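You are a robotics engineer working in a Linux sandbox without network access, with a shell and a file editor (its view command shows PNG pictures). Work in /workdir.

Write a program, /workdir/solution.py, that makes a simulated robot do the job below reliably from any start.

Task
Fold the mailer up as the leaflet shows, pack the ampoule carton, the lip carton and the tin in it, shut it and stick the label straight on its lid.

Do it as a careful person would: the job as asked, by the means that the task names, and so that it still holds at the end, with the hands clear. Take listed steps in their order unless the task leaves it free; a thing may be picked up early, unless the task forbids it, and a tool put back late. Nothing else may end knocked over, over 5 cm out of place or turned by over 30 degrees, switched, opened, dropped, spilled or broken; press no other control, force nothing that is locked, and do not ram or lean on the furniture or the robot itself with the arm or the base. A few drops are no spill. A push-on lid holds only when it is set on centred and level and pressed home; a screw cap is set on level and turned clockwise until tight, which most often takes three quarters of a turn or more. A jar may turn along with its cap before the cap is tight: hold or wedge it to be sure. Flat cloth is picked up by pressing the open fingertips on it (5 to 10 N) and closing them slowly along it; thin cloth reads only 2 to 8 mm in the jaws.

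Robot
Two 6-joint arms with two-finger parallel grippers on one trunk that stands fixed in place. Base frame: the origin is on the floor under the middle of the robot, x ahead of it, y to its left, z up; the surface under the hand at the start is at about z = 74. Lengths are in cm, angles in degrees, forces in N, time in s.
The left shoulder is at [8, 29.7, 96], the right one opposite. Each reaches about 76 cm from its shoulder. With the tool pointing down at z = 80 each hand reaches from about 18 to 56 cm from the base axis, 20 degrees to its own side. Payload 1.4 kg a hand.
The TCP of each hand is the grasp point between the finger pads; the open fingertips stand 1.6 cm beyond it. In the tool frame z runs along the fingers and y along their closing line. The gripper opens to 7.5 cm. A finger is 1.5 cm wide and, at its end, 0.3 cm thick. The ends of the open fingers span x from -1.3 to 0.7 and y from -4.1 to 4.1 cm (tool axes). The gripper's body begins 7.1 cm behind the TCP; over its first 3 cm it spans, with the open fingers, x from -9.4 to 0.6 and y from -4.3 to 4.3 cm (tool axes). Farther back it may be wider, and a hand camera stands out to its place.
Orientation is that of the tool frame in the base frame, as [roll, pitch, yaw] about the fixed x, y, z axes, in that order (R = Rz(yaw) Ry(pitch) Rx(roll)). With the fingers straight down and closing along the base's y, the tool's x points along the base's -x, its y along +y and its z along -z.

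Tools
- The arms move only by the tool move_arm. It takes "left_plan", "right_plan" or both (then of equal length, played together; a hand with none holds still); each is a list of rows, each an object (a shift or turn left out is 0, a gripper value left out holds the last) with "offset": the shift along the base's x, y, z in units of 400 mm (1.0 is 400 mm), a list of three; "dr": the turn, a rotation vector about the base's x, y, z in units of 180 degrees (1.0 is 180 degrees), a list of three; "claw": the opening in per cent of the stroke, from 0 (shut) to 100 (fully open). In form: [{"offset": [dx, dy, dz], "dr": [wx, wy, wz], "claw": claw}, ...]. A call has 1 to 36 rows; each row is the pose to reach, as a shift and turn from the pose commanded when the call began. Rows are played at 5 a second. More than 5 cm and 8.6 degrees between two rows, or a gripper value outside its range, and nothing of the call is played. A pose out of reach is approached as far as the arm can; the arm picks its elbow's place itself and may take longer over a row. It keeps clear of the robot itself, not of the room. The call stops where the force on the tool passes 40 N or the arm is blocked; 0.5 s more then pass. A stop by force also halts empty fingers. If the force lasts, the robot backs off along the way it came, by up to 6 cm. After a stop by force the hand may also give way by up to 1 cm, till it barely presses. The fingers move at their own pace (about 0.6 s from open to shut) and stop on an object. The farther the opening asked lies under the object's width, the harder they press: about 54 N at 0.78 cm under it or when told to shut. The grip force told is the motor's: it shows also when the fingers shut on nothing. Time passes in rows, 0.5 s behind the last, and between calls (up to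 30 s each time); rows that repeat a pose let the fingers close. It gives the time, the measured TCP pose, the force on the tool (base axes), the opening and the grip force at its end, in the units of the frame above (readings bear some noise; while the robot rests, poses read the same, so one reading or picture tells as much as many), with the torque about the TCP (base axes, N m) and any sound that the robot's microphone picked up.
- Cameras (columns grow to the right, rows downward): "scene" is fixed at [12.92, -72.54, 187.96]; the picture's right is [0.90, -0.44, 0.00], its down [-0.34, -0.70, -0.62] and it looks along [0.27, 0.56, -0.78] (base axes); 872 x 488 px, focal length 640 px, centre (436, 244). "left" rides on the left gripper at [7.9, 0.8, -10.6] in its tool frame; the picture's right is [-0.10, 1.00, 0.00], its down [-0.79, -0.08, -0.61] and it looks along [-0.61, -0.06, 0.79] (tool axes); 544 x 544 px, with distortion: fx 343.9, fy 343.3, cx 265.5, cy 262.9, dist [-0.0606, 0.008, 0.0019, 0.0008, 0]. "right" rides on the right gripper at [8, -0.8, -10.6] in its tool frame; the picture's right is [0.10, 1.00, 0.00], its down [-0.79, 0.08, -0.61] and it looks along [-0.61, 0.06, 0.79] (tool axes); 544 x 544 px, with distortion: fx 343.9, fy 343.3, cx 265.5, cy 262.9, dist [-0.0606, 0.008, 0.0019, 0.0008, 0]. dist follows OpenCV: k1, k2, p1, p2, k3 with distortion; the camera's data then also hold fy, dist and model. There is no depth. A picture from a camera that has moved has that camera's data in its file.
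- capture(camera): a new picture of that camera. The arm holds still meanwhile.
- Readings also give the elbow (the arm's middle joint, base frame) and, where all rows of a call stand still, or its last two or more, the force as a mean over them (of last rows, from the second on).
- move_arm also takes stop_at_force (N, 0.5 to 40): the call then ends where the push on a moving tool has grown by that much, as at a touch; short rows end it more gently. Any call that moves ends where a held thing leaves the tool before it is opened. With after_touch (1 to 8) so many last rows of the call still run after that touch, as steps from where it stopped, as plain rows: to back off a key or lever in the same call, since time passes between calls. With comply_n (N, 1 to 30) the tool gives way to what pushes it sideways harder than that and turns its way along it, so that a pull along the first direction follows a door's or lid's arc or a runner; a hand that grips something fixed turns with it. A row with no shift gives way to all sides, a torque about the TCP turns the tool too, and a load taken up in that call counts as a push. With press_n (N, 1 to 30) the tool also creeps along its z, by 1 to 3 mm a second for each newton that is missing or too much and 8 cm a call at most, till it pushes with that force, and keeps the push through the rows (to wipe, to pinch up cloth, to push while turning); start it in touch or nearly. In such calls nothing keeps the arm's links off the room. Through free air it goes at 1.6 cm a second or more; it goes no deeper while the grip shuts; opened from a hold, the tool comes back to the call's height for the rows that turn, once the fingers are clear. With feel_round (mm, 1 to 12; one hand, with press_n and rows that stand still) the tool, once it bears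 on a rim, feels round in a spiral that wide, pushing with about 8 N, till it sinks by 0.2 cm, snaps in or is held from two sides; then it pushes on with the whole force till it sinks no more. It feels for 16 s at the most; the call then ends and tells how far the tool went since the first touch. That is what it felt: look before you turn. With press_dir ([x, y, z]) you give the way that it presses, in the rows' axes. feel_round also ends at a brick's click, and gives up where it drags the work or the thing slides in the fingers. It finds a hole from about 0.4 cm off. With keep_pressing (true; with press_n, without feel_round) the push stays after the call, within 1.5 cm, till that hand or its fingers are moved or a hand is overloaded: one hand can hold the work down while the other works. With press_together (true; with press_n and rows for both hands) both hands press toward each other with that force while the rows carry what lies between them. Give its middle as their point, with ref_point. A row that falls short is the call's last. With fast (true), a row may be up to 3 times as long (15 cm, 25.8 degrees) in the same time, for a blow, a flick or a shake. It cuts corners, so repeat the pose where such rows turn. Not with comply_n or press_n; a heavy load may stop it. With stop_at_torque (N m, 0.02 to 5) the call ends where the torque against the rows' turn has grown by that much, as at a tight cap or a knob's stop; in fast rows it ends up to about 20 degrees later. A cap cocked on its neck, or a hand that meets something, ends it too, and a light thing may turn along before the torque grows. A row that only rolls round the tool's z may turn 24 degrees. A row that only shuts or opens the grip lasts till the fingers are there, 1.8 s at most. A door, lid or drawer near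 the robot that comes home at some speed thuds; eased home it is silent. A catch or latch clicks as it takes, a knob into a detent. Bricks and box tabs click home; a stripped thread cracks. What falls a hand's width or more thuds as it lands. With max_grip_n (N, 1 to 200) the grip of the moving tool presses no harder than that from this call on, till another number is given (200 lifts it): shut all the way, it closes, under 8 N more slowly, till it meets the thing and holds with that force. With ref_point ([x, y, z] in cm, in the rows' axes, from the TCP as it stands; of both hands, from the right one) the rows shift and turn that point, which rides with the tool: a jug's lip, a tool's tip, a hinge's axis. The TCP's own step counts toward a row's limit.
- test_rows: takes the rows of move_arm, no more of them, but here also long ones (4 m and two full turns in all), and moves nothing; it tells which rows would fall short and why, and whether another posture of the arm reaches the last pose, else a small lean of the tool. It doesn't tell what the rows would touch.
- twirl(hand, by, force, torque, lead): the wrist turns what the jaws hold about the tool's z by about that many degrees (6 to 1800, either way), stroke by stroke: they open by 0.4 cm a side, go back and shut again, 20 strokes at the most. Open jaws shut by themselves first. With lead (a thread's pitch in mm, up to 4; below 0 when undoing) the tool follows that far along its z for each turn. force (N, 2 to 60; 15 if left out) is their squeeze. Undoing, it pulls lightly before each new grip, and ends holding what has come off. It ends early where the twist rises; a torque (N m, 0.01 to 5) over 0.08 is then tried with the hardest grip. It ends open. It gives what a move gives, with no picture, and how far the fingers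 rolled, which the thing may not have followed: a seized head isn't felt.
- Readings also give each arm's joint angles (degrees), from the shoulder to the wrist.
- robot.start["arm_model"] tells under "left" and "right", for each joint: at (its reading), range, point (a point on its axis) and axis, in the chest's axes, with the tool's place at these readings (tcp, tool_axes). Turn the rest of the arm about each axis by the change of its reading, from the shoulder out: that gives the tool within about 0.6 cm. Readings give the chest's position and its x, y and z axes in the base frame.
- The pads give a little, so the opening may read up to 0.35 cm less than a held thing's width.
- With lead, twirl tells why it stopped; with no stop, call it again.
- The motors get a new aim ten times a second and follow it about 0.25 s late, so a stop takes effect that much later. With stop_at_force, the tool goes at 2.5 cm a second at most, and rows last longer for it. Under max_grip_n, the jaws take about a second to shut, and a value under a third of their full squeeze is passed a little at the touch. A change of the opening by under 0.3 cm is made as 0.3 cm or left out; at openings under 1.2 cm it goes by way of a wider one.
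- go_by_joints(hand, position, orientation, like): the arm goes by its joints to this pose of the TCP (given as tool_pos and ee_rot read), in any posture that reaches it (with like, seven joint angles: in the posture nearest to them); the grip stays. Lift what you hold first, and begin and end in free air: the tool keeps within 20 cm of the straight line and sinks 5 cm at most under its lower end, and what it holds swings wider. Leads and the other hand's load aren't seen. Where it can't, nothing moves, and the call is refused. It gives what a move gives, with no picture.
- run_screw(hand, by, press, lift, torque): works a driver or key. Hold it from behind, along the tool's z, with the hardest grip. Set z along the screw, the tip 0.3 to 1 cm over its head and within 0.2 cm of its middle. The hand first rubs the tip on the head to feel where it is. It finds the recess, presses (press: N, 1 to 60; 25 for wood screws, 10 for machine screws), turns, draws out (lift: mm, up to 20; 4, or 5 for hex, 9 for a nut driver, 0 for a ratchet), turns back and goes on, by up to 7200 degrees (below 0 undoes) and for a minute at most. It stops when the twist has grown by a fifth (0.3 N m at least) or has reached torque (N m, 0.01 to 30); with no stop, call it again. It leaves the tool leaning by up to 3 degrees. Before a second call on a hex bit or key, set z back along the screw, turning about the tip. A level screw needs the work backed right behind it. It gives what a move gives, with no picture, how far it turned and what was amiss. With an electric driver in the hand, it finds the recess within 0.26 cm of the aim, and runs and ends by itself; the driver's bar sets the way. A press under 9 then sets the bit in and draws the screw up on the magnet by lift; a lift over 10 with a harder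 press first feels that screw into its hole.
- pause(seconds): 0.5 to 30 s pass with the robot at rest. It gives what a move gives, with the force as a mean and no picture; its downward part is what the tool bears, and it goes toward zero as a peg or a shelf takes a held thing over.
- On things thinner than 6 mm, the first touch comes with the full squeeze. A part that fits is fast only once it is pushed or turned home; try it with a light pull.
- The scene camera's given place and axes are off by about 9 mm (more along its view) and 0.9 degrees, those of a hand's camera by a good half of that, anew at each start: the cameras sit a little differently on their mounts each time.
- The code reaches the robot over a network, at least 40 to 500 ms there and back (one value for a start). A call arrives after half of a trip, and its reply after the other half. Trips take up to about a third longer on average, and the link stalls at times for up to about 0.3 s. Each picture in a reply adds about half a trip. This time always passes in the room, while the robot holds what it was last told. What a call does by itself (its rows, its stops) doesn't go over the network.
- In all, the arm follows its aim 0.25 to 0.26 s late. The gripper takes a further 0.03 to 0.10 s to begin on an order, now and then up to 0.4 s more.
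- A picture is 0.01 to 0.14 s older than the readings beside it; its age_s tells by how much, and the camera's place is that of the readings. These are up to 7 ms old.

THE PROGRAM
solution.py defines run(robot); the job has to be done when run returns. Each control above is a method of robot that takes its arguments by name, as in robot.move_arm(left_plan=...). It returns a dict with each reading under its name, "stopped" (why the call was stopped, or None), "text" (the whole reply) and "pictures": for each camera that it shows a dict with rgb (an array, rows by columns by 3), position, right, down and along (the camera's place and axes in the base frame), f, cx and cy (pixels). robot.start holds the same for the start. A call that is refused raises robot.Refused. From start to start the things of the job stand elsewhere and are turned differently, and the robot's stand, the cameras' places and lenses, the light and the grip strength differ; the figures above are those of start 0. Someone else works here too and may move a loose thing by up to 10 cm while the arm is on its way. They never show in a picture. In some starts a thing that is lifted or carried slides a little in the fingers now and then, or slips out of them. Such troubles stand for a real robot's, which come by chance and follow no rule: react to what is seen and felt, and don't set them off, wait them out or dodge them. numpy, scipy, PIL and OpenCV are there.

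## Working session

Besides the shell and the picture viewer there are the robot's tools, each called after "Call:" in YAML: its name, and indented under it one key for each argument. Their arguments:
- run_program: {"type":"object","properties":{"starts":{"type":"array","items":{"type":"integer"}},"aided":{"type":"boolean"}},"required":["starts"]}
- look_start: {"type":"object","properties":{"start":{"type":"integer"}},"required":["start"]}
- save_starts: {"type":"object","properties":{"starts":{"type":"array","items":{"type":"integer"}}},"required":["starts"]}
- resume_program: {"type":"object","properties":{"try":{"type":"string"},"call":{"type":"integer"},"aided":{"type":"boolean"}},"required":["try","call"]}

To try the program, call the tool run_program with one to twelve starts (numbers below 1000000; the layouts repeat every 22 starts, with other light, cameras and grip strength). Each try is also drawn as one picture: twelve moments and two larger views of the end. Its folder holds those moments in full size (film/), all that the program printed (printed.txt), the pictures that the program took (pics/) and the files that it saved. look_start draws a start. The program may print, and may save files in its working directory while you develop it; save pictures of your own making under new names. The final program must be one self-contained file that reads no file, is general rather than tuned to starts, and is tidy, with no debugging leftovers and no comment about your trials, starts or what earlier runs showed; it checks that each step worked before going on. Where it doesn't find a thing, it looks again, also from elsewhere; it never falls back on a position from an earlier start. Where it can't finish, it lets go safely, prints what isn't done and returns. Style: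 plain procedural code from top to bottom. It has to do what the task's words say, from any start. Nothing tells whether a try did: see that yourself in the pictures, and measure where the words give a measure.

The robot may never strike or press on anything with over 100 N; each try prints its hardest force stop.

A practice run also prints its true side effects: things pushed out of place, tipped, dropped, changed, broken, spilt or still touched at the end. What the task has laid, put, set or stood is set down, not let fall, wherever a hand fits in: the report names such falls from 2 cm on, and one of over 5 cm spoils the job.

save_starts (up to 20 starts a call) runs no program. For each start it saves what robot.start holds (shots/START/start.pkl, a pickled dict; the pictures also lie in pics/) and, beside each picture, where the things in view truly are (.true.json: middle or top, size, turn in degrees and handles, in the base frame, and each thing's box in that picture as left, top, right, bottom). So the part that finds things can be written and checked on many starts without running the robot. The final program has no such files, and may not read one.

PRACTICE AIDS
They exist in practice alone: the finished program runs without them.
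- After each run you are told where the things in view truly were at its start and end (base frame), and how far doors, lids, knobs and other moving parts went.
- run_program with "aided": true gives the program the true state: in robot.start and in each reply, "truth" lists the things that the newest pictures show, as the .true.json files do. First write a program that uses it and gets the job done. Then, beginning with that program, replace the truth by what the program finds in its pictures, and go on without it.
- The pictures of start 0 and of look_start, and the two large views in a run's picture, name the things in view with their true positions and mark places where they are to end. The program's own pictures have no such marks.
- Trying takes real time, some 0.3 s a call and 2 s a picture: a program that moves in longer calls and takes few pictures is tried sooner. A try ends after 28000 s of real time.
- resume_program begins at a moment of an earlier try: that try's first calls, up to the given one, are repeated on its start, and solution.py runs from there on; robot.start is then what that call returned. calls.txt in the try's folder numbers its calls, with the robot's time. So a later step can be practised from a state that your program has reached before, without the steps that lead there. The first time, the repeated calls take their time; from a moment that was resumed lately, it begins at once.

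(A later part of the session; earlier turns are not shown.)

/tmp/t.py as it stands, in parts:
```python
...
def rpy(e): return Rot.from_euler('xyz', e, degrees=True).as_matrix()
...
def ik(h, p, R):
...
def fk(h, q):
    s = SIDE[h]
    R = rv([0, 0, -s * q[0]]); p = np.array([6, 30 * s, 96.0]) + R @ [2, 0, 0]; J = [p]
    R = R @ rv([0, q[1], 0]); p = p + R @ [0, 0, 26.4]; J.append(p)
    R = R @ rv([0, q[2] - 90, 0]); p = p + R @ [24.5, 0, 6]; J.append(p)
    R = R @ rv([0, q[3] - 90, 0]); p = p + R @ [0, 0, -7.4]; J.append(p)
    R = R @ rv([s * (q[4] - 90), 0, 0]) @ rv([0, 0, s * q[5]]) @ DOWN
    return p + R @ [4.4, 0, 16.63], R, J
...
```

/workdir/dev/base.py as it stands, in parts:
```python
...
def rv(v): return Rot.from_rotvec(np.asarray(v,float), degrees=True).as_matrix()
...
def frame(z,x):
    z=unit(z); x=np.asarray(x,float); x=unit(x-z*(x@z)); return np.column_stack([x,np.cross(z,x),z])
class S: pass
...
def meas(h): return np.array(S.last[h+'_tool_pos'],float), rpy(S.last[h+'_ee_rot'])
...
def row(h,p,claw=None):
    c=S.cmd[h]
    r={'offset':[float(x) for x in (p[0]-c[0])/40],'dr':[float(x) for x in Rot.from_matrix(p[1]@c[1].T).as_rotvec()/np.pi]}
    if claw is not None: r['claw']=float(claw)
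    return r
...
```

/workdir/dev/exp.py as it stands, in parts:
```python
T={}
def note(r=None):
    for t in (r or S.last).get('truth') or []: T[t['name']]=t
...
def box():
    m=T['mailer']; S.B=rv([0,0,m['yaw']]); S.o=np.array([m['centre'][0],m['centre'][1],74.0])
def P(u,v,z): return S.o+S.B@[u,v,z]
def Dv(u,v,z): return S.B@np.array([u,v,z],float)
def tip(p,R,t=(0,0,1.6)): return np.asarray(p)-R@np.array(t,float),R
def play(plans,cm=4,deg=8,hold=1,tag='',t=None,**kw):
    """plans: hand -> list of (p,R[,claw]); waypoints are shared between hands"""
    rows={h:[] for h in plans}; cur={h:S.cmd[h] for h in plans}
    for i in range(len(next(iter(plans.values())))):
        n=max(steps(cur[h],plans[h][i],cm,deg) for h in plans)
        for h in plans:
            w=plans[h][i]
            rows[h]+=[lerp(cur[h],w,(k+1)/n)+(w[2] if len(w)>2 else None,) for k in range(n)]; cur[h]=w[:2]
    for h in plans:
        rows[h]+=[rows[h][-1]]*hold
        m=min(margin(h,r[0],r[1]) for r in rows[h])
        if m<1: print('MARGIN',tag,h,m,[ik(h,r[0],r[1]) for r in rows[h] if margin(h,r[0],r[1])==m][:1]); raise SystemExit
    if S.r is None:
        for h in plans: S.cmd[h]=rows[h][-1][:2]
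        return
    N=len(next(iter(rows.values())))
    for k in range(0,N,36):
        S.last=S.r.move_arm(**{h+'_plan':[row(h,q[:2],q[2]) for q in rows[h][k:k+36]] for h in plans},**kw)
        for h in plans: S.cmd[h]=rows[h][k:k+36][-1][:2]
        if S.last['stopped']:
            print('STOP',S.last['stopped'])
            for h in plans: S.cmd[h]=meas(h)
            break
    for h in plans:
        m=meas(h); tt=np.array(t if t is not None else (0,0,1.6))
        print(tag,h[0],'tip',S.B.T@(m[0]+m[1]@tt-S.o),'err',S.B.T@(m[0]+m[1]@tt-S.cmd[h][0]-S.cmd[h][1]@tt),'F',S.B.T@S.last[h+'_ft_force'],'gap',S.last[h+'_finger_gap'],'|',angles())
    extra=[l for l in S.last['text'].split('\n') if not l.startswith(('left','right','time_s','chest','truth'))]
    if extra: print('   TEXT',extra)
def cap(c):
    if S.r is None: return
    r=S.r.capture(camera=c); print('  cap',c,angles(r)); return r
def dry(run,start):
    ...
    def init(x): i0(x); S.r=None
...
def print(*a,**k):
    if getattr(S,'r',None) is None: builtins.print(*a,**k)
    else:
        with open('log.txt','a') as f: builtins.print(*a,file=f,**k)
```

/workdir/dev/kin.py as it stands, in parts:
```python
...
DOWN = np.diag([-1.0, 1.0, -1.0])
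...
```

View /workdir/v/a.png

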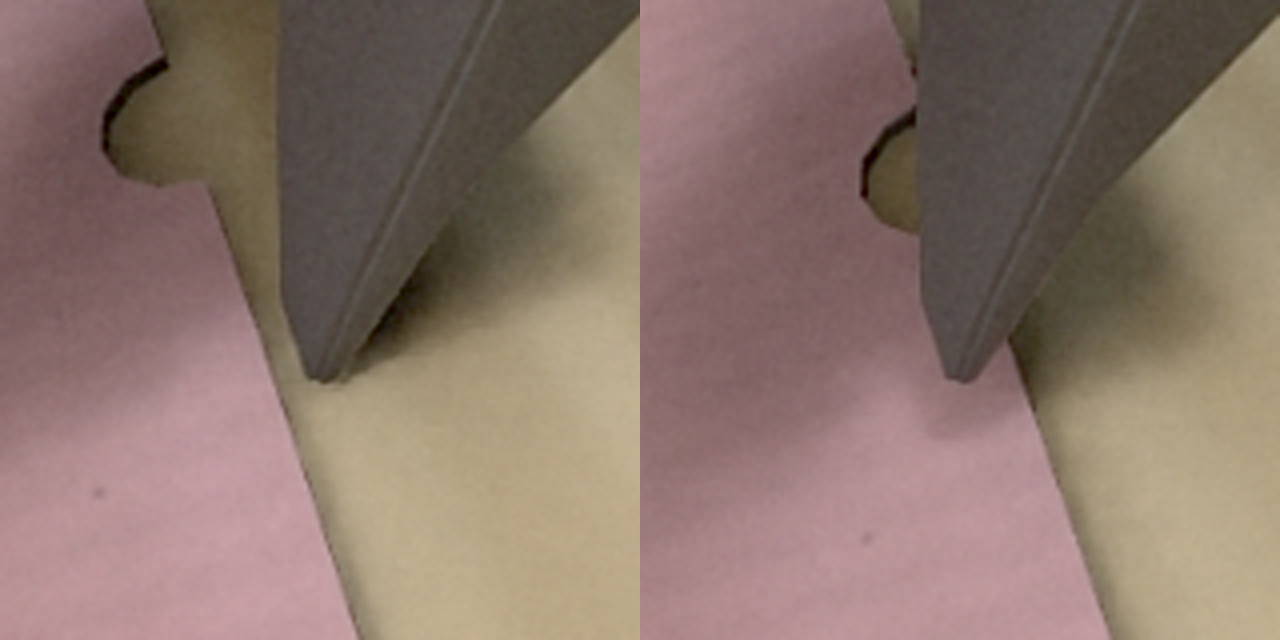

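```bash
cd /workdir; cat dev/base.py dev/kin.py dev/exp.py > solution.py; cat >> solution.py <<'E'
def run(robot):
    init(robot); note(); box()
    Rr=frame(Dv(-0.65,0.1,-0.76),Dv(1,-0.3,0))
    play({'right':[tip(P(6,5,14),Rr)+(0,),tip(P(-2.5,4,2),Rr),tip(P(-1.7,3.0,-3),Rr)]},tag='over')
    first=True
    for th,pre in ((0,2.5),(12,2.5),(25,3.5),(45,3.5)):
        box(); print('--- tilt',th,pre)
        th=np.radians(th)
        Rl=frame(Dv(0,np.sin(th),-np.cos(th)),Dv(-1,0,0))
        s=-np.sign(Rl[:,1]@Dv(0,1,0)); g=100 if th>0.1 else 0; t=(0,s*3.75*g/100-(s*0.3 if g==0 else 0),1.6); u=-3.5
        play({'left':([tip(P(-14,-10,14),Rl,t)+(g,)] if first else [])+[tip(P(u,-13.2,3),Rl,t)+(g,)]},tag='over',t=t)
        if first: cap('left')
        first=False
        play({'left':[tip(P(u,-13.2,0.1),Rl,t)]},tag='down',hold=2,t=t)
        play({'left':[tip(P(u,-12.45+pre,0.45),Rl,t)]},tag='push',hold=2,t=t,cm=0.4)
        for z in (1.0,1.4,1.8,2.3):
            play({'left':[tip(P(u,-12.45+pre,z),Rl,t)]},tag='lift',hold=1,t=t,cm=0.3)
        play({'left':[tip(P(u,-15,3),Rl,t)]},tag='out',hold=2,t=t)
if __name__=='__main__': dry(run,1)
E
python3 solution.py
```

```text
--- tilt 0 2.5
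--- tilt 12 2.5
--- tilt 25 3.5
--- tilt 45 3.5
dry ok
```

Call:
run_program:
  starts: [1]
  aided: true

```text
start 1: the program ran to its end; ended at 52 s after 34 calls; force stops 0; side effects: gift is still touched; picture: runs/008_start1/film.png
truly, at the start (base frame, cm): mailer middle [40.7, -3.7, 74.1], turned -99.0 degrees; ampoule carton middle [54.5, 28.5, 75.2], turned -88.0 degrees; mailer inside top [41.1, -3.8, 74.3], turned -99.0 degrees; lip carton middle [36.5, 28.5, 75.2], turned -88.0 degrees; tin middle [43.8, 28.5, 75.2], turned -90.0 degrees; label middle [47.0, -42.6, 81.5], turned -90.0 degrees; label feeder middle [51.3, -42.6, 77.7], turned -90.0 degrees; mailer right inner wall middle [37.5, -24.7, 74.1], turned to 0.0 degrees (shut 90.0, open 0.0); mailer right wall top middle [38.1, -21.0, 74.1], turned to 0.0 degrees (shut 90.0, open 0.0); goods tray middle [47.0, 28.5, 74.6], turned -90.0 degrees; mailer right outer wall middle [38.7, -17.3, 74.1], turned to -0.0 degrees (shut 90.0, open 0.0); mailer right front ear middle [30.0, -14.8, 74.1], turned to -0.0 degrees (shut 90.0, open 0.0); mailer right back ear middle [47.6, -17.4, 74.1], turned to 0.0 degrees (shut 90.0, open 0.0); mailer left inner wall middle [43.9, 17.2, 74.1], turned to 0.0 degrees (shut 90.0, open 0.0); mailer left front ear middle [33.8, 10.0, 74.1], turned to -0.0 degrees (shut 90.0, open 0.0); mailer left wall top middle [43.4, 13.6, 74.1], turned to 0.0 degrees (shut 90.0, open 0.0)
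truly, at the end (base frame, cm): mailer middle [41.9, -2.7, 74.1], turned -98.0 degrees; ampoule carton middle [54.6, 28.6, 75.2], turned -89.0 degrees; mailer inside top [42.3, -2.8, 74.3], turned -98.0 degrees; lip carton middle [36.6, 28.8, 75.2], turned -88.0 degrees; tin middle [43.9, 28.7, 75.2], turned -90.0 degrees; label middle [47.0, -42.6, 81.5], turned -90.0 degrees; mailer back wall middle [50.9, -4.0, 74.2], turned to 0.0 degrees (shut 90.0, open 0.0); mailer front wall middle [33.0, -1.5, 74.2], turned to 0.1 degrees (shut 90.0, open 0.0); mailer left front ear middle [34.9, 10.9, 74.2], turned to -0.0 degrees (shut 90.0, open 0.0); mailer left back ear middle [52.6, 8.4, 74.2], turned to 0.0 degrees (shut 90.0, open 0.0); mailer right back ear middle [49.0, -16.4, 74.2], turned to 0.0 degrees (shut 90.0, open 0.0); mailer left outer wall middle [43.9, 10.9, 74.2], turned to 0.1 degrees (shut 90.0, open 0.0); mailer lid middle [59.7, -5.3, 74.2], turned to -0.0 degrees (shut 90.0, open 0.0); mailer right outer wall middle [40.0, -16.4, 74.2], turned to 0.0 degrees (shut 90.0, open 0.0); mailer left wall top middle [44.4, 14.6, 74.2], turned to 0.1 degrees (shut 90.0, open 0.0); mailer right front ear middle [31.3, -13.9, 74.2], turned to -0.0 degrees (shut 90.0, open 0.0)
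truly, parts that move: mailer right inner wall turns from 90 (shut) to 0 (open) degrees: 0 at the start, 0 to 0 on the way, 0 at the end; mailer right wall top turns from 90 (shut) to 0 (open) degrees: 0 at the start, 0 to 0 on the way, 0 at the end; mailer right outer wall turns from 90 (shut) to 0 (open) degrees: -0 at the start, -0 to -0 on the way, 0 at the end; mailer right front ear turns from 90 (shut) to 0 (open) degrees: -0 at the start, -0 to -0 on the way, -0 at the end; mailer right back ear turns from 90 (shut) to 0 (open) degrees: 0 at the start, 0 to 0 on the way, 0 at the end; mailer left inner wall turns from 90 (shut) to 0 (open) degrees: 0 at the start, 0 to 0 on the way, 0 at the end; mailer left front ear turns from 90 (shut) to 0 (open) degrees: -0 at the start, -0 to -0 on the way, -0 at the end; mailer left wall top turns from 90 (shut) to 0 (open) degrees: 0 at the start, 0 to 0.1 on the way, 0.1 at the end
```

```bash
cd /workdir; R=$(ls -d runs/* | tail -1); cat $R/log.txt
```

```text
over r tip [-3.18  4.69  0.91] err [-1.48  1.69  3.91] F [ 4.44 -2.44 14.8 ] gap 0.0 | [41.8, -2.8, 74.1] -98.0 t0 
--- tilt 0 2.5
over l tip [ -3.8  -13.35   3.35] err [-0.3  -0.15  0.35] F [-4.02 -2.28 -0.5 ] gap 0.0 | [41.9, -2.8, 74.1] -98.0 t0 
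  cap left [41.9, -2.8, 74.1] -98.0 t0 
down l tip [ -3.2  -12.83   0.81] err [0.3  0.37 0.71] F [0.05 1.82 1.  ] gap 0.0 | [41.9, -2.8, 74.1] -98.0 t0 
push l tip [ -3.38 -12.74   0.33] err [ 0.12 -2.79 -0.12] F [-2.37 -3.26  0.9 ] gap 0.0 | [41.9, -2.8, 74.1] -98.0 t0 
lift l tip [ -3.47 -12.67   0.55] err [ 0.03 -2.72 -0.45] F [-1.8  -3.69 -1.5 ] gap 0.0 | [41.9, -2.8, 74.1] -98.0 t0 
lift l tip [ -3.46 -12.66   0.54] err [ 0.04 -2.71 -0.86] F [-1.73 -2.06 -0.2 ] gap 0.0 | [41.9, -2.8, 74.1] -98.0 t0 
lift l tip [ -3.66 -12.86   0.59] err [-0.16 -2.91 -1.21] F [-0.54 -1.19 -2.3 ] gap 0.0 | [41.9, -2.8, 74.1] -98.0 t0 
lift l tip [ -3.78 -12.97   0.85] err [-0.28 -3.02 -1.45] F [ 1.02 -0.06 -2.4 ] gap 0.0 | [41.9, -2.8, 74.1] -98.0 t0 
out l tip [ -3.71 -17.56   2.15] err [-0.21 -2.56 -0.85] F [ 3.05  2.75 -1.5 ] gap 0.0 | [41.9, -2.8, 74.1] -98.0 t0 
--- tilt 12 2.5
over l tip [ -3.8  -16.35   1.91] err [-0.3  -3.15 -1.09] F [ 1.14 -0.24 -1.  ] gap 7.48 | [41.9, -2.8, 74.1] -98.0 t0 
down l tip [ -2.96 -15.6    0.28] err [ 0.54 -2.4   0.18] F [ 0.46 -1.15  4.4 ] gap 7.48 | [41.9, -2.8, 74.1] -98.0 t0 
push l tip [ -3.49 -13.21   0.26] err [ 0.01 -3.26 -0.19] F [-2.67 -4.01  2.5 ] gap 7.48 | [41.9, -2.8, 74.1] -98.0 t0 
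lift l tip [ -3.5  -13.19   0.26] err [ 0.   -3.24 -0.74] F [-2.78 -4.63  2.4 ] gap 7.48 | [41.9, -2.8, 74.1] -98.0 t0 
lift l tip [ -3.5  -13.18   0.26] err [ 0.   -3.23 -1.14] F [-2.06 -3.32  2.2 ] gap 7.48 | [41.9, -2.8, 74.1] -98.0 t0 
lift l tip [ -3.5  -13.17   0.26] err [ 0.   -3.22 -1.54] F [-2.7  -3.81  1.4 ] gap 7.48 | [41.9, -2.8, 74.1] -98.0 t0 
lift l tip [ -3.49 -13.15   0.26] err [ 0.01 -3.2  -2.04] F [-2.85 -4.14  2.  ] gap 7.48 | [41.9, -2.8, 74.1] -98.0 t0 
out l tip [ -3.2  -16.83   0.32] err [ 0.3  -1.83 -2.68] F [ 0.32  2.06 -0.3 ] gap 7.48 | [41.9, -2.8, 74.1] -98.0 t0 
--- tilt 25 3.5
over l tip [ -3.4  -16.36   0.43] err [ 0.1  -3.16 -2.57] F [2.89 2.43 1.  ] gap 7.48 | [41.9, -2.8, 74.1] -98.0 t0 
down l tip [ -3.44 -16.37   0.31] err [ 0.06 -3.17  0.21] F [-1.45 -5.46 19.6 ] gap 7.48 | [41.9, -2.8, 74.1] -98.0 t0 
push l tip [ -3.56 -16.07   0.21] err [-0.06 -7.12 -0.24] F [ -1.77 -15.4   22.6 ] gap 7.5 | [41.9, -2.8, 74.1] -98.0 t0 
lift l tip [ -3.57 -16.06   0.24] err [-0.07 -7.11 -0.76] F [ -0.58 -13.82  19.3 ] gap 7.5 | [41.9, -2.8, 74.1] -98.0 t0 
lift l tip [ -3.57 -16.05   0.25] err [-0.07 -7.1  -1.15] F [  0.83 -13.11  18.2 ] gap 7.5 | [41.9, -2.8, 74.1] -98.0 t0 
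lift l tip [ -3.57 -16.06   0.27] err [-0.07 -7.11 -1.53] F [ -0.09 -13.04  14.5 ] gap 7.5 | [41.9, -2.8, 74.1] -98.0 t0 
lift l tip [ -3.58 -16.04   0.32] err [-0.08 -7.09 -1.98] F [  1.74 -11.67  11.3 ] gap 7.5 | [41.9, -2.8, 74.1] -98.0 t0 
out l tip [ -3.55 -17.43   0.46] err [-0.05 -2.43 -2.54] F [3.26 2.68 0.  ] gap 7.48 | [41.9, -2.8, 74.1] -98.0 t0 
--- tilt 45 3.5
over l tip [ -3.24 -15.56   0.87] err [ 0.26 -2.36 -2.13] F [-2.5  -0.15  3.8 ] gap 7.48 | [41.9, -2.8, 74.1] -98.0 t0 
down l tip [ -3.27 -15.57   0.84] err [ 0.23 -2.37  0.74] F [-0.5  -0.07  2.3 ] gap 7.48 | [41.9, -2.8, 74.1] -98.0 t0 
push l tip [ -3.71 -11.84   1.15] err [-0.21 -2.89  0.7 ] F [-1.74 -1.96  1.6 ] gap 7.48 | [41.9, -2.8, 74.1] -98.0 t0 
lift l tip [ -3.7  -11.83   1.21] err [-0.2  -2.88  0.21] F [-0.51 -1.38 -1.3 ] gap 7.48 | [41.9, -2.8, 74.1] -98.0 t0 
lift l tip [ -3.77 -11.83   1.27] err [-0.27 -2.88 -0.13] F [-1.12 -2.08 -1.9 ] gap 7.48 | [41.9, -2.8, 74.1] -98.0 t0 
lift l tip [ -3.75 -11.82   1.76] err [-0.25 -2.87 -0.04] F [-0.35 -0.35 -2.6 ] gap 7.48 | [41.9, -2.7, 74.1] -98.0 t0 
lift l tip [ -3.77 -11.77   2.3 ] err [-0.27 -2.82 -0.  ] F [-0.23 -1.24 -2.4 ] gap 7.48 | [41.9, -2.7, 74.1] -98.0 t0 
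out l tip [ -3.3  -17.05   3.25] err [ 0.2  -2.05  0.25] F [ 3.43  2.2  -2.1 ] gap 7.48 | [41.9, -2.7, 74.1] -98.0 t0 
```

```bash
cd /workdir; python3 - <<'E'
s=open('dev/exp.py').read()
s=s.replace("""        if S.last['stopped']:
            print('STOP',S.last['stopped'])
            for h in plans: S.cmd[h]=meas(h)
            break
""","""        S.log.append((tag,dict(S.cmd),{k:v for k,v in S.last.items() if k!='pictures'})); pickle.dump(S.log,open('calls.pkl','wb'))
        if S.last['stopped']:
            print('STOP',S.last['stopped'])
            for h in plans: S.cmd[h]=meas(h)
            break
""")
s=s.replace("""not l.startswith(('left','right','time_s','chest','truth'))]""","""not l.startswith(('left_','right_','left joints allow','right joints allow','time_s','chest','truth'))]""")
open('dev/exp.py','w').write(s)
E
cat dev/base.py dev/kin.py dev/exp.py > solution.py; cat >> solution.py <<'E'
def run(robot):
    init(robot); note(); box()
    Rr=frame(Dv(-0.65,0.1,-0.76),Dv(1,-0.3,0))
    play({'right':[tip(P(6,5,14),Rr)+(0,),tip(P(-2.5,4,2),Rr),tip(P(-2.5,4,-1),Rr)]},tag='over')
    box()
    Rl=frame(Dv(0,0,-1),Dv(-1,0,0)); t=(0,0,1.6); u=-3.5
    play({'left':[tip(P(-14,-10,14),Rl,t)+(0,),tip(P(u,-14.2,3),Rl,t)]},tag='over',t=t)
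    cap('scene')
    if S.r:
        print(robot.test_rows(left_plan=[row('left',tip(P(u,-14+k*0.5,3),Rl,t)) for k in range(20)])['text'])
    play({'left':[tip(P(u,-9,3),Rl,t)]},tag='push',hold=2,t=t,cm=0.4)
    if S.r: print(S.last['text'])
    S.cmd['left']=S.cmd['left']
    play({'left':[tip(P(-14,-10,14),Rl,t)]},tag='away',t=t)
    # stiffness data with the right hand on the bare table
    rng=np.random.default_rng(0)
    play({'right':[tip(P(-2.5,4,10),Rr),tip(P(22,14,10),Rr)]},tag='over')
    for R in (Rr,DOWN):
        play({'right':[tip(P(24,12,5),R),tip(P(24,12,-2),R)]},tag='over')
        for k in range(8):
            d=rng.uniform(-1.2,1.2,3)
            play({'right':[tip(P(24+d[0],12+d[1],-2.5+d[2]),rv(rng.uniform(-3,3,3))@R)]},tag='k',hold=2)
        play({'right':[tip(P(24,12,5),R)]},tag='over')
if __name__=='__main__': dry(run,1)
E
python3 solution.py
```

```text
dry ok
```

Call:
run_program:
  starts: [1]
  aided: true

```text
start 1: the program ran to its end; ended at 42 s after 27 calls; force stops 1, the hardest at 40 N; side effects: none; picture: runs/009_start1/film.png
truly, at the start (base frame, cm): mailer middle [40.7, -3.7, 74.1], turned -99.0 degrees; ampoule carton middle [54.5, 28.5, 75.2], turned -88.0 degrees; mailer inside top [41.1, -3.8, 74.3], turned -99.0 degrees; lip carton middle [36.5, 28.5, 75.2], turned -88.0 degrees; tin middle [43.8, 28.5, 75.2], turned -90.0 degrees; label middle [47.0, -42.6, 81.5], turned -90.0 degrees; label feeder middle [51.3, -42.6, 77.7], turned -90.0 degrees; mailer right inner wall middle [37.5, -24.7, 74.1], turned to 0.0 degrees (shut 90.0, open 0.0); mailer right wall top middle [38.1, -21.0, 74.1], turned to 0.0 degrees (shut 90.0, open 0.0); goods tray middle [47.0, 28.5, 74.6], turned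 -90.0 degrees; mailer right outer wall middle [38.7, -17.3, 74.1], turned to -0.0 degrees (shut 90.0, open 0.0); mailer right front ear middle [30.0, -14.8, 74.1], turned to -0.0 degrees (shut 90.0, open 0.0); mailer right back ear middle [47.6, -17.4, 74.1], turned to 0.0 degrees (shut 90.0, open 0.0); mailer left inner wall middle [43.9, 17.2, 74.1], turned to 0.0 degrees (shut 90.0, open 0.0); mailer left front ear middle [33.8, 10.0, 74.1], turned to -0.0 degrees (shut 90.0, open 0.0); mailer left wall top middle [43.4, 13.6, 74.1], turned to 0.0 degrees (shut 90.0, open 0.0)
truly, at the end (base frame, cm): mailer middle [41.0, -3.6, 74.1], turned -99.0 degrees; ampoule carton middle [54.5, 28.5, 75.2], turned -88.0 degrees; mailer inside top [41.4, -3.6, 74.3], turned -99.0 degrees; lip carton middle [36.5, 28.5, 75.2], turned -88.0 degrees; tin middle [43.8, 28.5, 75.2], turned -90.0 degrees; label middle [47.0, -42.6, 81.5], turned -90.0 degrees; label feeder middle [51.3, -42.6, 77.7], turned -90.0 degrees; mailer right inner wall middle [37.8, -24.5, 74.1], turned to -0.0 degrees (shut 90.0, open 0.0); mailer right back ear middle [47.9, -17.3, 74.2], turned to 0.0 degrees (shut 90.0, open 0.0); mailer right wall top middle [38.4, -20.9, 74.1], turned to -0.0 degrees (shut 90.0, open 0.0); mailer right lid wing middle [57.0, -17.9, 74.2], turned to -0.0 degrees (shut 90.0, open 0.0); mailer right outer wall middle [38.9, -17.2, 74.1], turned to 0.0 degrees (shut 90.0, open 0.0); mailer left outer wall middle [43.1, 10.0, 74.2], turned to 0.0 degrees (shut 90.0, open 0.0); mailer left wall top middle [43.7, 13.7, 74.2], turned to -0.0 degrees (shut 90.0, open 0.0); mailer front wall middle [32.1, -2.2, 74.2], turned to 0.0 degrees (shut 90.0, open 0.0); mailer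 left inner wall middle [44.2, 17.3, 74.2], turned to -0.0 degrees (shut 90.0, open 0.0)
truly, parts that move: mailer right inner wall turns from 90 (shut) to 0 (open) degrees: 0 at the start, 0 to 0 on the way, -0 at the end; mailer right wall top turns from 90 (shut) to 0 (open) degrees: 0 at the start, 0 to 0 on the way, -0 at the end; mailer right outer wall turns from 90 (shut) to 0 (open) degrees: -0 at the start, -0 to -0 on the way, 0 at the end; mailer right front ear turns from 90 (shut) to 0 (open) degrees: -0 at the start, -0 to -0 on the way, -0 at the end; mailer right back ear turns from 90 (shut) to 0 (open) degrees: 0 at the start, 0 to 0 on the way, 0 at the end; mailer left inner wall turns from 90 (shut) to 0 (open) degrees: 0 at the start, 0 to 0 on the way, -0 at the end; mailer left front ear turns from 90 (shut) to 0 (open) degrees: -0 at the start, -0 to -0 on the way, 0 at the end; mailer left wall top turns from 90 (shut) to 0 (open) degrees: 0 at the start, 0 to 0 on the way, -0 at the end
```

```bash
cd /workdir; R=$(ls -d runs/* | tail -1); grep -v '^k ' $R/log.txt | cut -c1-700
```

```text
STOP stopped in row 16 (right hand): the force on the tool passed its limit at 40 N (the readings are from after the stop); the commanded pose is now the measured one
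over r tip [-2.17  3.88  1.14] err [-0.  0. -0.] F [ 1.24 -2.74  0.8 ] gap 0.0 | [41.0, -3.6, 74.1] -99.0 t0 
   TEXT ['stops so far: 1, the hardest at 40 N', 'stopped in row 16 (right hand): the force on the tool passed its limit at 40 N (the readings are from after the stop); the commanded pose is now the measured one']
over l tip [ -3.69 -14.3    3.35] err [-0.19 -0.1   0.35] F [-3.9  -2.85  0.1 ] gap 0.0 | [41.0, -3.6, 74.1] -99.0 t0 
   TEXT ['stops so far: 1, the hardest at 40 N']
  cap scene [41.0, -3.6, 74.1] -99.0 t0 
left hand would fall short: row 5, 6, 7, 8, 9, 10, 11, 12, 13, 14, 15, 16, 17, 18, 19, 20 (row 5: the arm would meet the other arm; short by 0.4 cm and 0.0 degrees; no clear posture reaches the last pose from here; it does with the tool turned by [-15.0, 2.0, 0.0] degrees about the base axes)
push l tip [ -3.23 -12.56   3.19] err [ 0.27 -3.56  0.19] F [-4.65 -5.19  1.5 ] gap 0.0 | [41.0, -3.6, 74.1] -99.0 t0 
   TEXT ['left hand out of reach, approached as far as the arm can: row 6 (row 6: the arm would meet the other arm; short by 0.5 cm and 0.0 degrees)', 'stops so far: 1, the hardest at 40 N']
time_s: 10.2
left_tool_pos: [29.1, 1.58, 78.79]
left_ee_rot: [179.9, 0.9, 81.1]
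left_ft_force: [-4.4, 5.4, 1.5]
left_moment: [-0.01, 0.03, 0.01]
left_finger_gap: 0.0
left_grasp_force: 35.0
left_joint angles: [55.4, 38.2, 0.0, 98.8, 42.3, 89.5, -43.5]
left_elbow: [16.4, 14.89, 116.7]
left hand out of reach, approached as far as the arm can: row 6 (row 6: the arm would meet the other arm; short by 0.5 cm and 0.0 degrees)
right_tool_pos: [44.5, -3.15, 76.35]
right_ee_rot: [170.8, 41.1, -121.5]
right_ft_force: [0.0, -0.1, -0.8]
right_moment: [0.1, -0.01, -0.01]
right_finger_gap: 0.0
right_grasp_force: 0.1
right_joint angles: [27.4, 41.9, 0.0, 106.7, -1.1, 61.8, -26.2]
right_elbow: [23.4, -21.01, 115.6]
left joints allow a turn about the tool's z of: [70.0, 0.0]
chest position: [0.0, -0.01, 96.01]
chest axes: [[1.0, 0.0, 0.0], [0.0, 1.0, 0.0], [0.0, 0.0, 1.0]]
stops so far: 1, the hardest at 40 N
away l tip [-13.4  -13.32  13.63] err [ 0.6  -3.32 -0.37] F [2.79 1.56 0.5 ] gap 0.0 | [41.0, -3.6, 74.1] -99.0 t0 
   TEXT ['stops so far: 1, the hardest at 40 N']
over r tip [22.22 13.77 10.18] err [ 0.22 -0.23  0.18] F [-1.73 -5.03  0.1 ] gap 0.0 | [41.0, -3.6, 74.1] -99.0 t0 
   TEXT ['stops so far: 1, the hardest at 40 N']
over r tip [24.8  12.74  2.27] err [0.8  0.74 4.27] F [-3.43 -7.12 22.1 ] gap 0.0 | [41.0, -3.6, 74.1] -99.0 t0 
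   TEXT ['stops so far: 1, the hardest at 40 N']
   TEXT ['stops so far: 1, the hardest at 40 N']
   TEXT ['stops so far: 1, the hardest at 40 N']
   TEXT ['stops so far: 1, the hardest at 40 N']
   TEXT ['stops so far: 1, the hardest at 40 N']
   TEXT ['stops so far: 1, the hardest at 40 N']
   TEXT ['stops so far: 1, the hardest at 40 N']
   TEXT ['stops so far: 1, the hardest at 40 N']
   TEXT ['stops so far: 1, the hardest at 40 N']
over r tip [24.24 11.17  3.58] err [ 0.24 -0.83 -1.42] F [-0.43  0.13 -3.4 ] gap 0.0 | [41.0, -3.6, 74.1] -99.0 t0 
   TEXT ['stops so far: 1, the hardest at 40 N']
over r tip [24.06 12.39 -0.15] err [0.06 0.39 1.85] F [0.81 0.63 7.7 ] gap 0.0 | [41.0, -3.6, 74.1] -99.0 t0 
   TEXT ['stops so far: 1, the hardest at 40 N']
   TEXT ['stops so far: 1, the hardest at 40 N']
   TEXT ['stops so far: 1, the hardest at 40 N']
   TEXT ['stops so far: 1, the hardest at 40 N']
   TEXT ['stops so far: 1, the hardest at 40 N']
   TEXT ['stops so far: 1, the hardest at 40 N']
   TEXT ['stops so far: 1, the hardest at 40 N']
   TEXT ['stops so far: 1, the hardest at 40 N']
   TEXT ['stops so far: 1, the hardest at 40 N']
over r tip [24.34 11.83  4.73] err [ 0.34 -0.17 -0.27] F [-0.3   5.12 -1.2 ] gap 0.0 | [41.0, -3.6, 74.1] -99.0 t0 
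   TEXT ['stops so far: 1, the hardest at 40 N']
```

```bash
cd /workdir; cat >> dev/kin.py <<'E'
def jac(h, q):
    p, R, _ = fk(h, q); J = np.zeros((6, 6))
    for j in range(6):
        d = np.zeros(6); d[j] = 0.01
        p1, R1, _ = fk(h, q + d)
        J[:3, j] = (p1 - p) / 100 / np.radians(0.01); J[3:, j] = Rot.from_matrix(R1 @ R.T).as_rotvec() / np.radians(0.01)
    return J
E
cat dev/base.py dev/kin.py > /tmp/t.py; cat >> /tmp/t.py <<'E'
L=pickle.load(open('runs/009_start1/calls.pkl','rb'))
X=[];Y=[]
for tag,cmd,r in L[4:]:
    h='right'; qc=ik(h,*cmd[h]); q=ik(h,r[h+'_tool_pos'],rpy(r[h+'_ee_rot']))
    tau=jac(h,q).T@np.r_[r[h+'_ft_force'],r[h+'_moment']]
    X.append(np.radians(q-qc)); Y.append(tau); print(tag,q-qc,tau)
X=np.array(X);Y=np.array(Y)
for j in range(6):
    a=np.polyfit(X[:,j],Y[:,j],1); print(j,a,np.std(Y[:,j]-np.polyval(a,X[:,j])))
E
python3 /tmp/t.py
```

```text
over [ 0.27 -0.98  0.75 -0.1   1.51  0.79] [ 1.13  0.5   1.54  1.16 -0.26  0.27]
over [ 0.62 -6.33 -1.38  5.63  4.45  3.08] [ 1.4  -7.18 -1.76  1.84  0.91  0.81]
k [ 1.2  -6.51 -1.73  6.05  6.48  5.38] [ 1.53 -8.05 -2.92  1.24  1.13  0.9 ]
k [ 1.85 -6.18 -2.4   6.93  8.07  3.99] [ 1.65 -8.91 -4.21  0.67  1.22  0.63]
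k [ 1.42 -5.19 -1.88  3.19  4.34  3.21] [ 2.32 -6.61 -2.74  0.68  0.71  0.52]
k [ 0.63 -6.84 -1.37  6.14  7.98  3.87] [ 1.17 -8.35 -2.54  1.58  1.37  0.77]
k [ 1.83 -5.65 -1.46  4.56  6.97  4.78] [ 2.65 -7.24 -2.73  1.07  0.86  0.75]
k [ 1.57 -7.4  -3.02  7.79  6.31  4.27] [  2.09 -10.39  -4.7    0.82   1.14   0.79]
k [ 0.45 -5.34 -0.82  5.42  4.98  3.26] [ 1.48 -5.56 -0.88  1.8   0.58  0.8 ]
k [ 2.01 -6.98 -2.88  6.87  8.28  5.89] [ 2.28 -9.78 -4.7   0.52  1.23  0.88]
over [0.48 1.58 0.04 0.36 2.2  1.52] [ 0.09  1.32  0.69 -0.02  0.31  0.04]
over [-0.26 -1.19 -2.26  3.45 -0.2   0.04] [-0.36 -3.42 -1.74  0.09  0.09 -0.07]
k [-0.86 -0.93 -1.74  4.56  0.37 -0.75] [-0.36 -1.02  1.21  2.02  0.1  -0.13]
k [-0.33 -1.54 -3.43  3.92  1.38  0.06] [-0.22 -4.79 -3.41 -0.76  0.1   0.01]
k [-0.43 -3.27 -2.06  3.85  0.31  0.69] [-0.57 -3.56 -0.29  1.68  0.18  0.04]
k [-0.57 -1.8  -2.27  6.59  0.39  0.88] [-0.43 -2.23  0.77  2.26  0.13  0.  ]
k [ 0.12 -1.04 -2.99  6.59  1.1   0.69] [ 0.4  -4.17 -2.51 -0.2  -0.07  0.05]
k [ 0.6  -0.48 -3.35  3.76 -0.42  0.72] [ 1.11 -4.07 -3.41 -1.21 -0.34  0.15]
k [-0.   -0.82 -2.73  5.06  1.19  0.02] [-0.12 -3.94 -2.78 -0.62  0.13 -0.04]
k [ 0.52 -2.33 -2.98  7.58 -0.78  0.92] [ 1.   -2.61  0.84  2.7  -0.36  0.18]
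over [-0.59  0.98 -0.99  1.11 -0.51 -0.39] [-0.2  -0.3  -1.33 -1.27  0.07 -0.06]
0 [63.5  0.3] 0.37889631191411477
1 [61.4 -1.3] 1.3186487453330134
2 [58.47  0.2 ] 1.5665626230476173
3 [11.85 -0.21] 1.0193724537346305
4 [ 9.48 -0.07] 0.17748752942211085
5 [10.14 -0.01] 0.11617901314022591
```

```bash
cd /workdir; cat >> dev/exp.py <<'E'
KJ=np.array([80,80,80,10,10,10.])
def load(h,p,R,F,t=(0,0,1.6)):
    """command that holds the tip at p while pushing with F"""
    c=tip(p,R,t); q=ik(h,*c); F=np.asarray(F,float)
    tau=jac(h,q).T@np.r_[F,np.cross(R@np.array(t)/100,F)]
    return fk(h,q+np.degrees(tau/KJ))[:2]
E
sed -i "s/'time_s','chest','truth'))\]/'time_s','chest','truth','stops so'))]/" dev/exp.py
cat dev/base.py dev/kin.py dev/exp.py > solution.py; cat >> solution.py <<'E'
def run(robot):
    init(robot); note(); box()
    Rr=frame(Dv(-0.55,0.3,-0.76),Dv(1,-0.5,0))
    play({'right':[tip(P(6,8,14),Rr)+(0,),tip(P(-3.5,10,2.5),Rr)]},tag='over')
    play({'right':[tip(P(-3.5,10,0.7),Rr),load('right',P(-3.5,10,0.7),Rr,[0,0,-14])]},tag='hold',cm=0.6)
    first=True
    for th,F in ((10,5),(20,5),(30,5),(45,6)):
        box(); print('--- tilt',th,F)
        th=np.radians(th)
        Rl=frame(Dv(0,np.sin(th),-np.cos(th)),Dv(-1,0,0))
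        s=-np.sign(Rl[:,1]@Dv(0,1,0)); g=100; t=(0,s*3.75*g/100,1.6); u=-3.5
        play({'left':([tip(P(-14,-14,14),Rl,t)+(g,)] if first else [])+[tip(P(u,-13.0,3),Rl,t)+(g,)]},tag='over',t=t)
        if first: cap('left')
        first=False
        play({'left':[load('left',P(u,-13.0,0.3),Rl,[0,0,-1.5],t)]},tag='down',hold=2,t=t,cm=0.6)
        play({'left':[load('left',P(u,-12.0,0.3),Rl,Dv(0,F,-0.5),t)]},tag='push',hold=2,t=t,cm=0.4)
        for z in (0.8,1.2,1.6,2.3):
            play({'left':[load('left',P(u,-12.0,z),Rl,Dv(0,F,0),t)]},tag='lift',hold=1,t=t,cm=0.3)
        play({'left':[tip(P(u,-15,3),Rl,t)]},tag='out',hold=2,t=t)
if __name__=='__main__': dry(run,1)
E
python3 solution.py
```

```text
--- tilt 10 5
--- tilt 20 5
--- tilt 30 5
--- tilt 45 6
dry ok
```

Call:
run_program:
  starts: [1]
  aided: true

```text
start 1: the program ran to its end; ended at 63 s after 35 calls; force stops 0; side effects: gift back is still touched; picture: runs/010_start1/film.png
truly, at the start (base frame, cm): mailer middle [40.7, -3.7, 74.1], turned -99.0 degrees; ampoule carton middle [54.5, 28.5, 75.2], turned -88.0 degrees; mailer inside top [41.1, -3.8, 74.3], turned -99.0 degrees; lip carton middle [36.5, 28.5, 75.2], turned -88.0 degrees; tin middle [43.8, 28.5, 75.2], turned -90.0 degrees; label middle [47.0, -42.6, 81.5], turned -90.0 degrees; label feeder middle [51.3, -42.6, 77.7], turned -90.0 degrees; mailer right inner wall middle [37.5, -24.7, 74.1], turned to 0.0 degrees (shut 90.0, open 0.0); mailer right wall top middle [38.1, -21.0, 74.1], turned to 0.0 degrees (shut 90.0, open 0.0); goods tray middle [47.0, 28.5, 74.6], turned -90.0 degrees; mailer right outer wall middle [38.7, -17.3, 74.1], turned to -0.0 degrees (shut 90.0, open 0.0); mailer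 right front ear middle [30.0, -14.8, 74.1], turned to -0.0 degrees (shut 90.0, open 0.0); mailer right back ear middle [47.6, -17.4, 74.1], turned to 0.0 degrees (shut 90.0, open 0.0); mailer left inner wall middle [43.9, 17.2, 74.1], turned to 0.0 degrees (shut 90.0, open 0.0); mailer left front ear middle [33.8, 10.0, 74.1], turned to -0.0 degrees (shut 90.0, open 0.0); mailer left wall top middle [43.4, 13.6, 74.1], turned to 0.0 degrees (shut 90.0, open 0.0)
truly, at the end (base frame, cm): mailer middle [40.7, -3.7, 74.2], turned -99.0 degrees; ampoule carton middle [54.5, 28.5, 75.2], turned -88.0 degrees; mailer inside top [41.1, -3.8, 74.3], turned -99.0 degrees; lip carton middle [36.5, 28.5, 75.2], turned -88.0 degrees; tin middle [43.8, 28.5, 75.2], turned -90.0 degrees; label middle [47.0, -42.6, 81.5], turned -90.0 degrees; mailer back wall middle [49.7, -5.1, 74.1], turned to -0.0 degrees (shut 90.0, open 0.0); mailer lid middle [58.5, -6.4, 74.1], turned to 0.0 degrees (shut 90.0, open 0.0); mailer front wall middle [31.8, -2.4, 74.2], turned to -0.0 degrees (shut 90.0, open 0.0); mailer left back ear middle [51.4, 7.3, 74.2], turned to 0.1 degrees (shut 90.0, open 0.0); mailer left front ear middle [33.8, 10.0, 74.2], turned to -0.0 degrees (shut 90.0, open 0.0); mailer left lid wing middle [60.2, 5.1, 74.2], turned to 0.1 degrees (shut 90.0, open 0.0); mailer right back ear middle [47.7, -17.4, 74.2], turned to 0.0 degrees (shut 90.0, open 0.0); mailer left outer wall middle [42.8, 9.9, 74.2], turned to 0.0 degrees (shut 90.0, open 0.0); mailer right lid wing middle [56.7, -18.0, 74.2], turned to 0.1 degrees (shut 90.0, open 0.0); mailer tuck flap middle [66.9, -7.7, 74.2], turned to -0.0 degrees (shut 90.0, open 0.0)
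truly, parts that move: mailer right inner wall turns from 90 (shut) to 0 (open) degrees: 0 at the start, 0 to 0 on the way, 0 at the end; mailer right wall top turns from 90 (shut) to 0 (open) degrees: 0 at the start, 0 to 0 on the way, 0 at the end; mailer right outer wall turns from 90 (shut) to 0 (open) degrees: -0 at the start, -0 to -0 on the way, 0 at the end; mailer right front ear turns from 90 (shut) to 0 (open) degrees: -0 at the start, -0 to -0 on the way, -0 at the end; mailer right back ear turns from 90 (shut) to 0 (open) degrees: 0 at the start, 0 to 0 on the way, 0 at the end; mailer left inner wall turns from 90 (shut) to 0 (open) degrees: 0 at the start, 0 to 0 on the way, 0 at the end; mailer left front ear turns from 90 (shut) to 0 (open) degrees: -0 at the start, -0 to -0 on the way, -0 at the end; mailer left wall top turns from 90 (shut) to 0 (open) degrees: 0 at the start, 0 to 0 on the way, -0 at the end
```

```bash
cd /workdir; R=$(ls -d runs/* | tail -1); cat $R/log.txt | cut -c1-300
```

```text
over r tip [-3.1   9.53  2.86] err [ 0.4  -0.47  0.36] F [ 2.61 -2.42  2.3 ] gap 0.0 | [40.7, -3.7, 74.1] -99.0 t0 
hold r tip [-3.01  9.46  0.64] err [-5.26  5.89  7.09] F [ 2.28 -2.27 15.  ] gap 0.0 | [40.7, -3.7, 74.2] -99.0 t0 
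--- tilt 10 5
over l tip [ -4.01 -13.08   3.31] err [-0.51 -0.08  0.31] F [-4.18 -2.99  0.5 ] gap 7.5 | [40.7, -3.7, 74.2] -99.0 t0 
  cap left [40.7, -3.7, 74.2] -99.0 t0 
down l tip [ -3.19 -12.92   0.43] err [0.37 0.25 0.42] F [-0.79 -0.13  1.7 ] gap 7.5 | [40.7, -3.7, 74.2] -99.0 t0 
push l tip [ -3.23 -12.19   0.4 ] err [-0.69 -3.71 -0.61] F [-1.45 -2.36  1.8 ] gap 7.5 | [40.7, -3.7, 74.2] -99.0 t0 
   TEXT ['left hand out of reach, approached as far as the arm can: row 5 (row 5: the arm would meet the other arm; short by 0.4 cm and 1.0 degrees)']
lift l tip [ -3.22 -12.18   0.39] err [-0.7  -3.74 -1.22] F [-2.32 -2.6   1.2 ] gap 7.5 | [40.7, -3.7, 74.2] -99.0 t0 
   TEXT ['left hand out of reach, approached as far as the arm can: row 2 (row 2: the arm would meet the other arm; short by 0.4 cm and 0.0 degrees)']
lift l tip [ -3.22 -12.19   0.42] err [-0.68 -3.74 -1.59] F [-0.43 -1.79 -0.7 ] gap 7.5 | [40.7, -3.7, 74.2] -99.0 t0 
lift l tip [ -3.24 -12.18   0.44] err [-0.69 -3.72 -1.96] F [-0.49 -0.08 -1.5 ] gap 7.5 | [40.7, -3.7, 74.2] -99.0 t0 
lift l tip [ -3.4  -12.29   0.99] err [-0.83 -3.8  -2.1 ] F [ 0.88 -1.08 -2.3 ] gap 7.5 | [40.7, -3.7, 74.2] -99.0 t0 
out l tip [ -4.26 -18.     1.22] err [-0.76 -3.   -1.78] F [ 2.98  2.9  -1.  ] gap 7.5 | [40.7, -3.7, 74.2] -99.0 t0 
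--- tilt 20 5
over l tip [ -4.27 -16.39   1.33] err [-0.77 -3.39 -1.67] F [ 2.77  2.97 -1.5 ] gap 7.5 | [40.7, -3.7, 74.2] -99.0 t0 
down l tip [ -3.96 -16.15   0.28] err [-0.33 -2.87  0.29] F [-3.31 -2.14  9.9 ] gap 7.48 | [40.7, -3.7, 74.2] -99.0 t0 
push l tip [ -3.28 -12.73   0.39] err [-0.72 -3.86 -0.95] F [-5.49 -5.63  5.6 ] gap 7.5 | [40.7, -3.7, 74.2] -99.0 t0 
lift l tip [ -3.03 -12.33   0.66] err [-0.5  -3.54 -1.3 ] F [-2.53 -1.92  1.3 ] gap 7.5 | [40.7, -3.7, 74.2] -99.0 t0 
lift l tip [ -3.17 -12.37   0.71] err [-0.63 -3.57 -1.65] F [-1.23 -1.21 -1.3 ] gap 7.5 | [40.7, -3.7, 74.2] -99.0 t0 
lift l tip [ -3.31 -12.46   0.78] err [-0.75 -3.65 -1.97] F [-0.81 -0.63 -0.8 ] gap 7.5 | [40.7, -3.7, 74.2] -99.0 t0 
lift l tip [ -3.46 -12.55   1.21] err [-0.88 -3.72 -2.23] F [ 2.33  1.28 -3.7 ] gap 7.5 | [40.7, -3.7, 74.2] -99.0 t0 
out l tip [ -4.12 -17.87   1.31] err [-0.62 -2.87 -1.69] F [ 2.71  3.97 -1.6 ] gap 7.5 | [40.7, -3.7, 74.2] -99.0 t0 
--- tilt 30 5
over l tip [ -4.2  -16.39   1.33] err [-0.7  -3.39 -1.67] F [ 1.97  3.55 -0.5 ] gap 7.5 | [40.7, -3.7, 74.2] -99.0 t0 
down l tip [ -3.98 -16.18   0.38] err [-0.31 -2.82  0.43] F [-3.  -2.8 12.9] gap 7.48 | [40.7, -3.7, 74.2] -99.0 t0 
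push l tip [ -4.06 -15.76   0.43] err [-1.39 -6.38 -1.1 ] F [ -3.32 -10.35   9.9 ] gap 7.5 | [40.7, -3.7, 74.2] -99.0 t0 
lift l tip [ -3.46 -13.21   0.88] err [-0.82 -3.94 -1.29] F [-0.63 -0.5   1.  ] gap 7.5 | [40.7, -3.7, 74.2] -99.0 t0 
lift l tip [ -3.35 -12.95   0.99] err [-0.7  -3.67 -1.57] F [-2.58 -2.23  0.4 ] gap 7.5 | [40.7, -3.7, 74.2] -99.0 t0 
lift l tip [ -3.33 -12.91   1.1 ] err [-0.68 -3.62 -1.86] F [-0.83 -1.14 -1.3 ] gap 7.5 | [40.7, -3.7, 74.2] -99.0 t0 
lift l tip [ -3.49 -13.03   1.54] err [-0.81 -3.73 -2.1 ] F [ 0.46 -0.33 -1.3 ] gap 7.5 | [40.7, -3.7, 74.2] -99.0 t0 
out l tip [ -4.02 -17.66   1.32] err [-0.52 -2.66 -1.68] F [ 3.47  2.37 -1.3 ] gap 7.5 | [40.7, -3.7, 74.2] -99.0 t0 
--- tilt 45 6
over l tip [ -4.07 -16.04   1.47] err [-0.57 -3.04 -1.53] F [ 1.14  1.09 -0.9 ] gap 7.5 | [40.7, -3.7, 74.2] -99.0 t0 
down l tip [ -3.94 -16.12   0.73] err [-0.25 -2.74  0.88] F [0.63 1.11 1.3 ] gap 7.5 | [40.7, -3.7, 74.2] -99.0 t0 
   TEXT ["left hand out of reach, approached as far as the arm can: row 3 (row 3: the arm would meet the robot's body; short by 0.4 cm and 0.0 degrees)"]
push l tip [ -3.42 -13.07   2.  ] err [-0.57 -3.23  0.21] F [-0.92 -1.87 -0.5 ] gap 7.5 | [40.7, -3.7, 74.2] -99.0 t0 
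lift l tip [ -3.42 -13.     2.19] err [-0.61 -3.27 -0.26] F [-0.05 -0.31 -2.5 ] gap 7.5 | [40.7, -3.7, 74.2] -99.0 t0 
lift l tip [ -3.4  -12.98   2.66] err [-0.57 -3.24 -0.19] F [-0.73 -1.13 -2.6 ] gap 7.5 | [40.7, -3.7, 74.2] -99.0 t0 
lift l tip [ -3.49 -12.99   2.99] err [-0.65 -3.24 -0.25] F [-1.48 -0.23 -2.4 ] gap 7.5 | [40.7, -3.7, 74.2] -99.0 t0 
lift l tip [ -3.51 -13.01   3.74] err [-0.66 -3.26 -0.2 ] F [-1.02  0.04 -3.2 ] gap 7.5 | [40.7, -3.7, 74.2] -99.0 t0 
out l tip [ -3.64 -16.04   3.65] err [-0.14 -1.04  0.65] F [ 0.97  2.18 -2.  ] gap 7.5 | [40.7, -3.7, 74.2] -99.0 t0 
   TEXT ["left hand out of reach, approached as far as the arm can: row 2 (row 2: the arm would meet the robot's body; short by 1.4 cm and 2.0 degrees)"]
```

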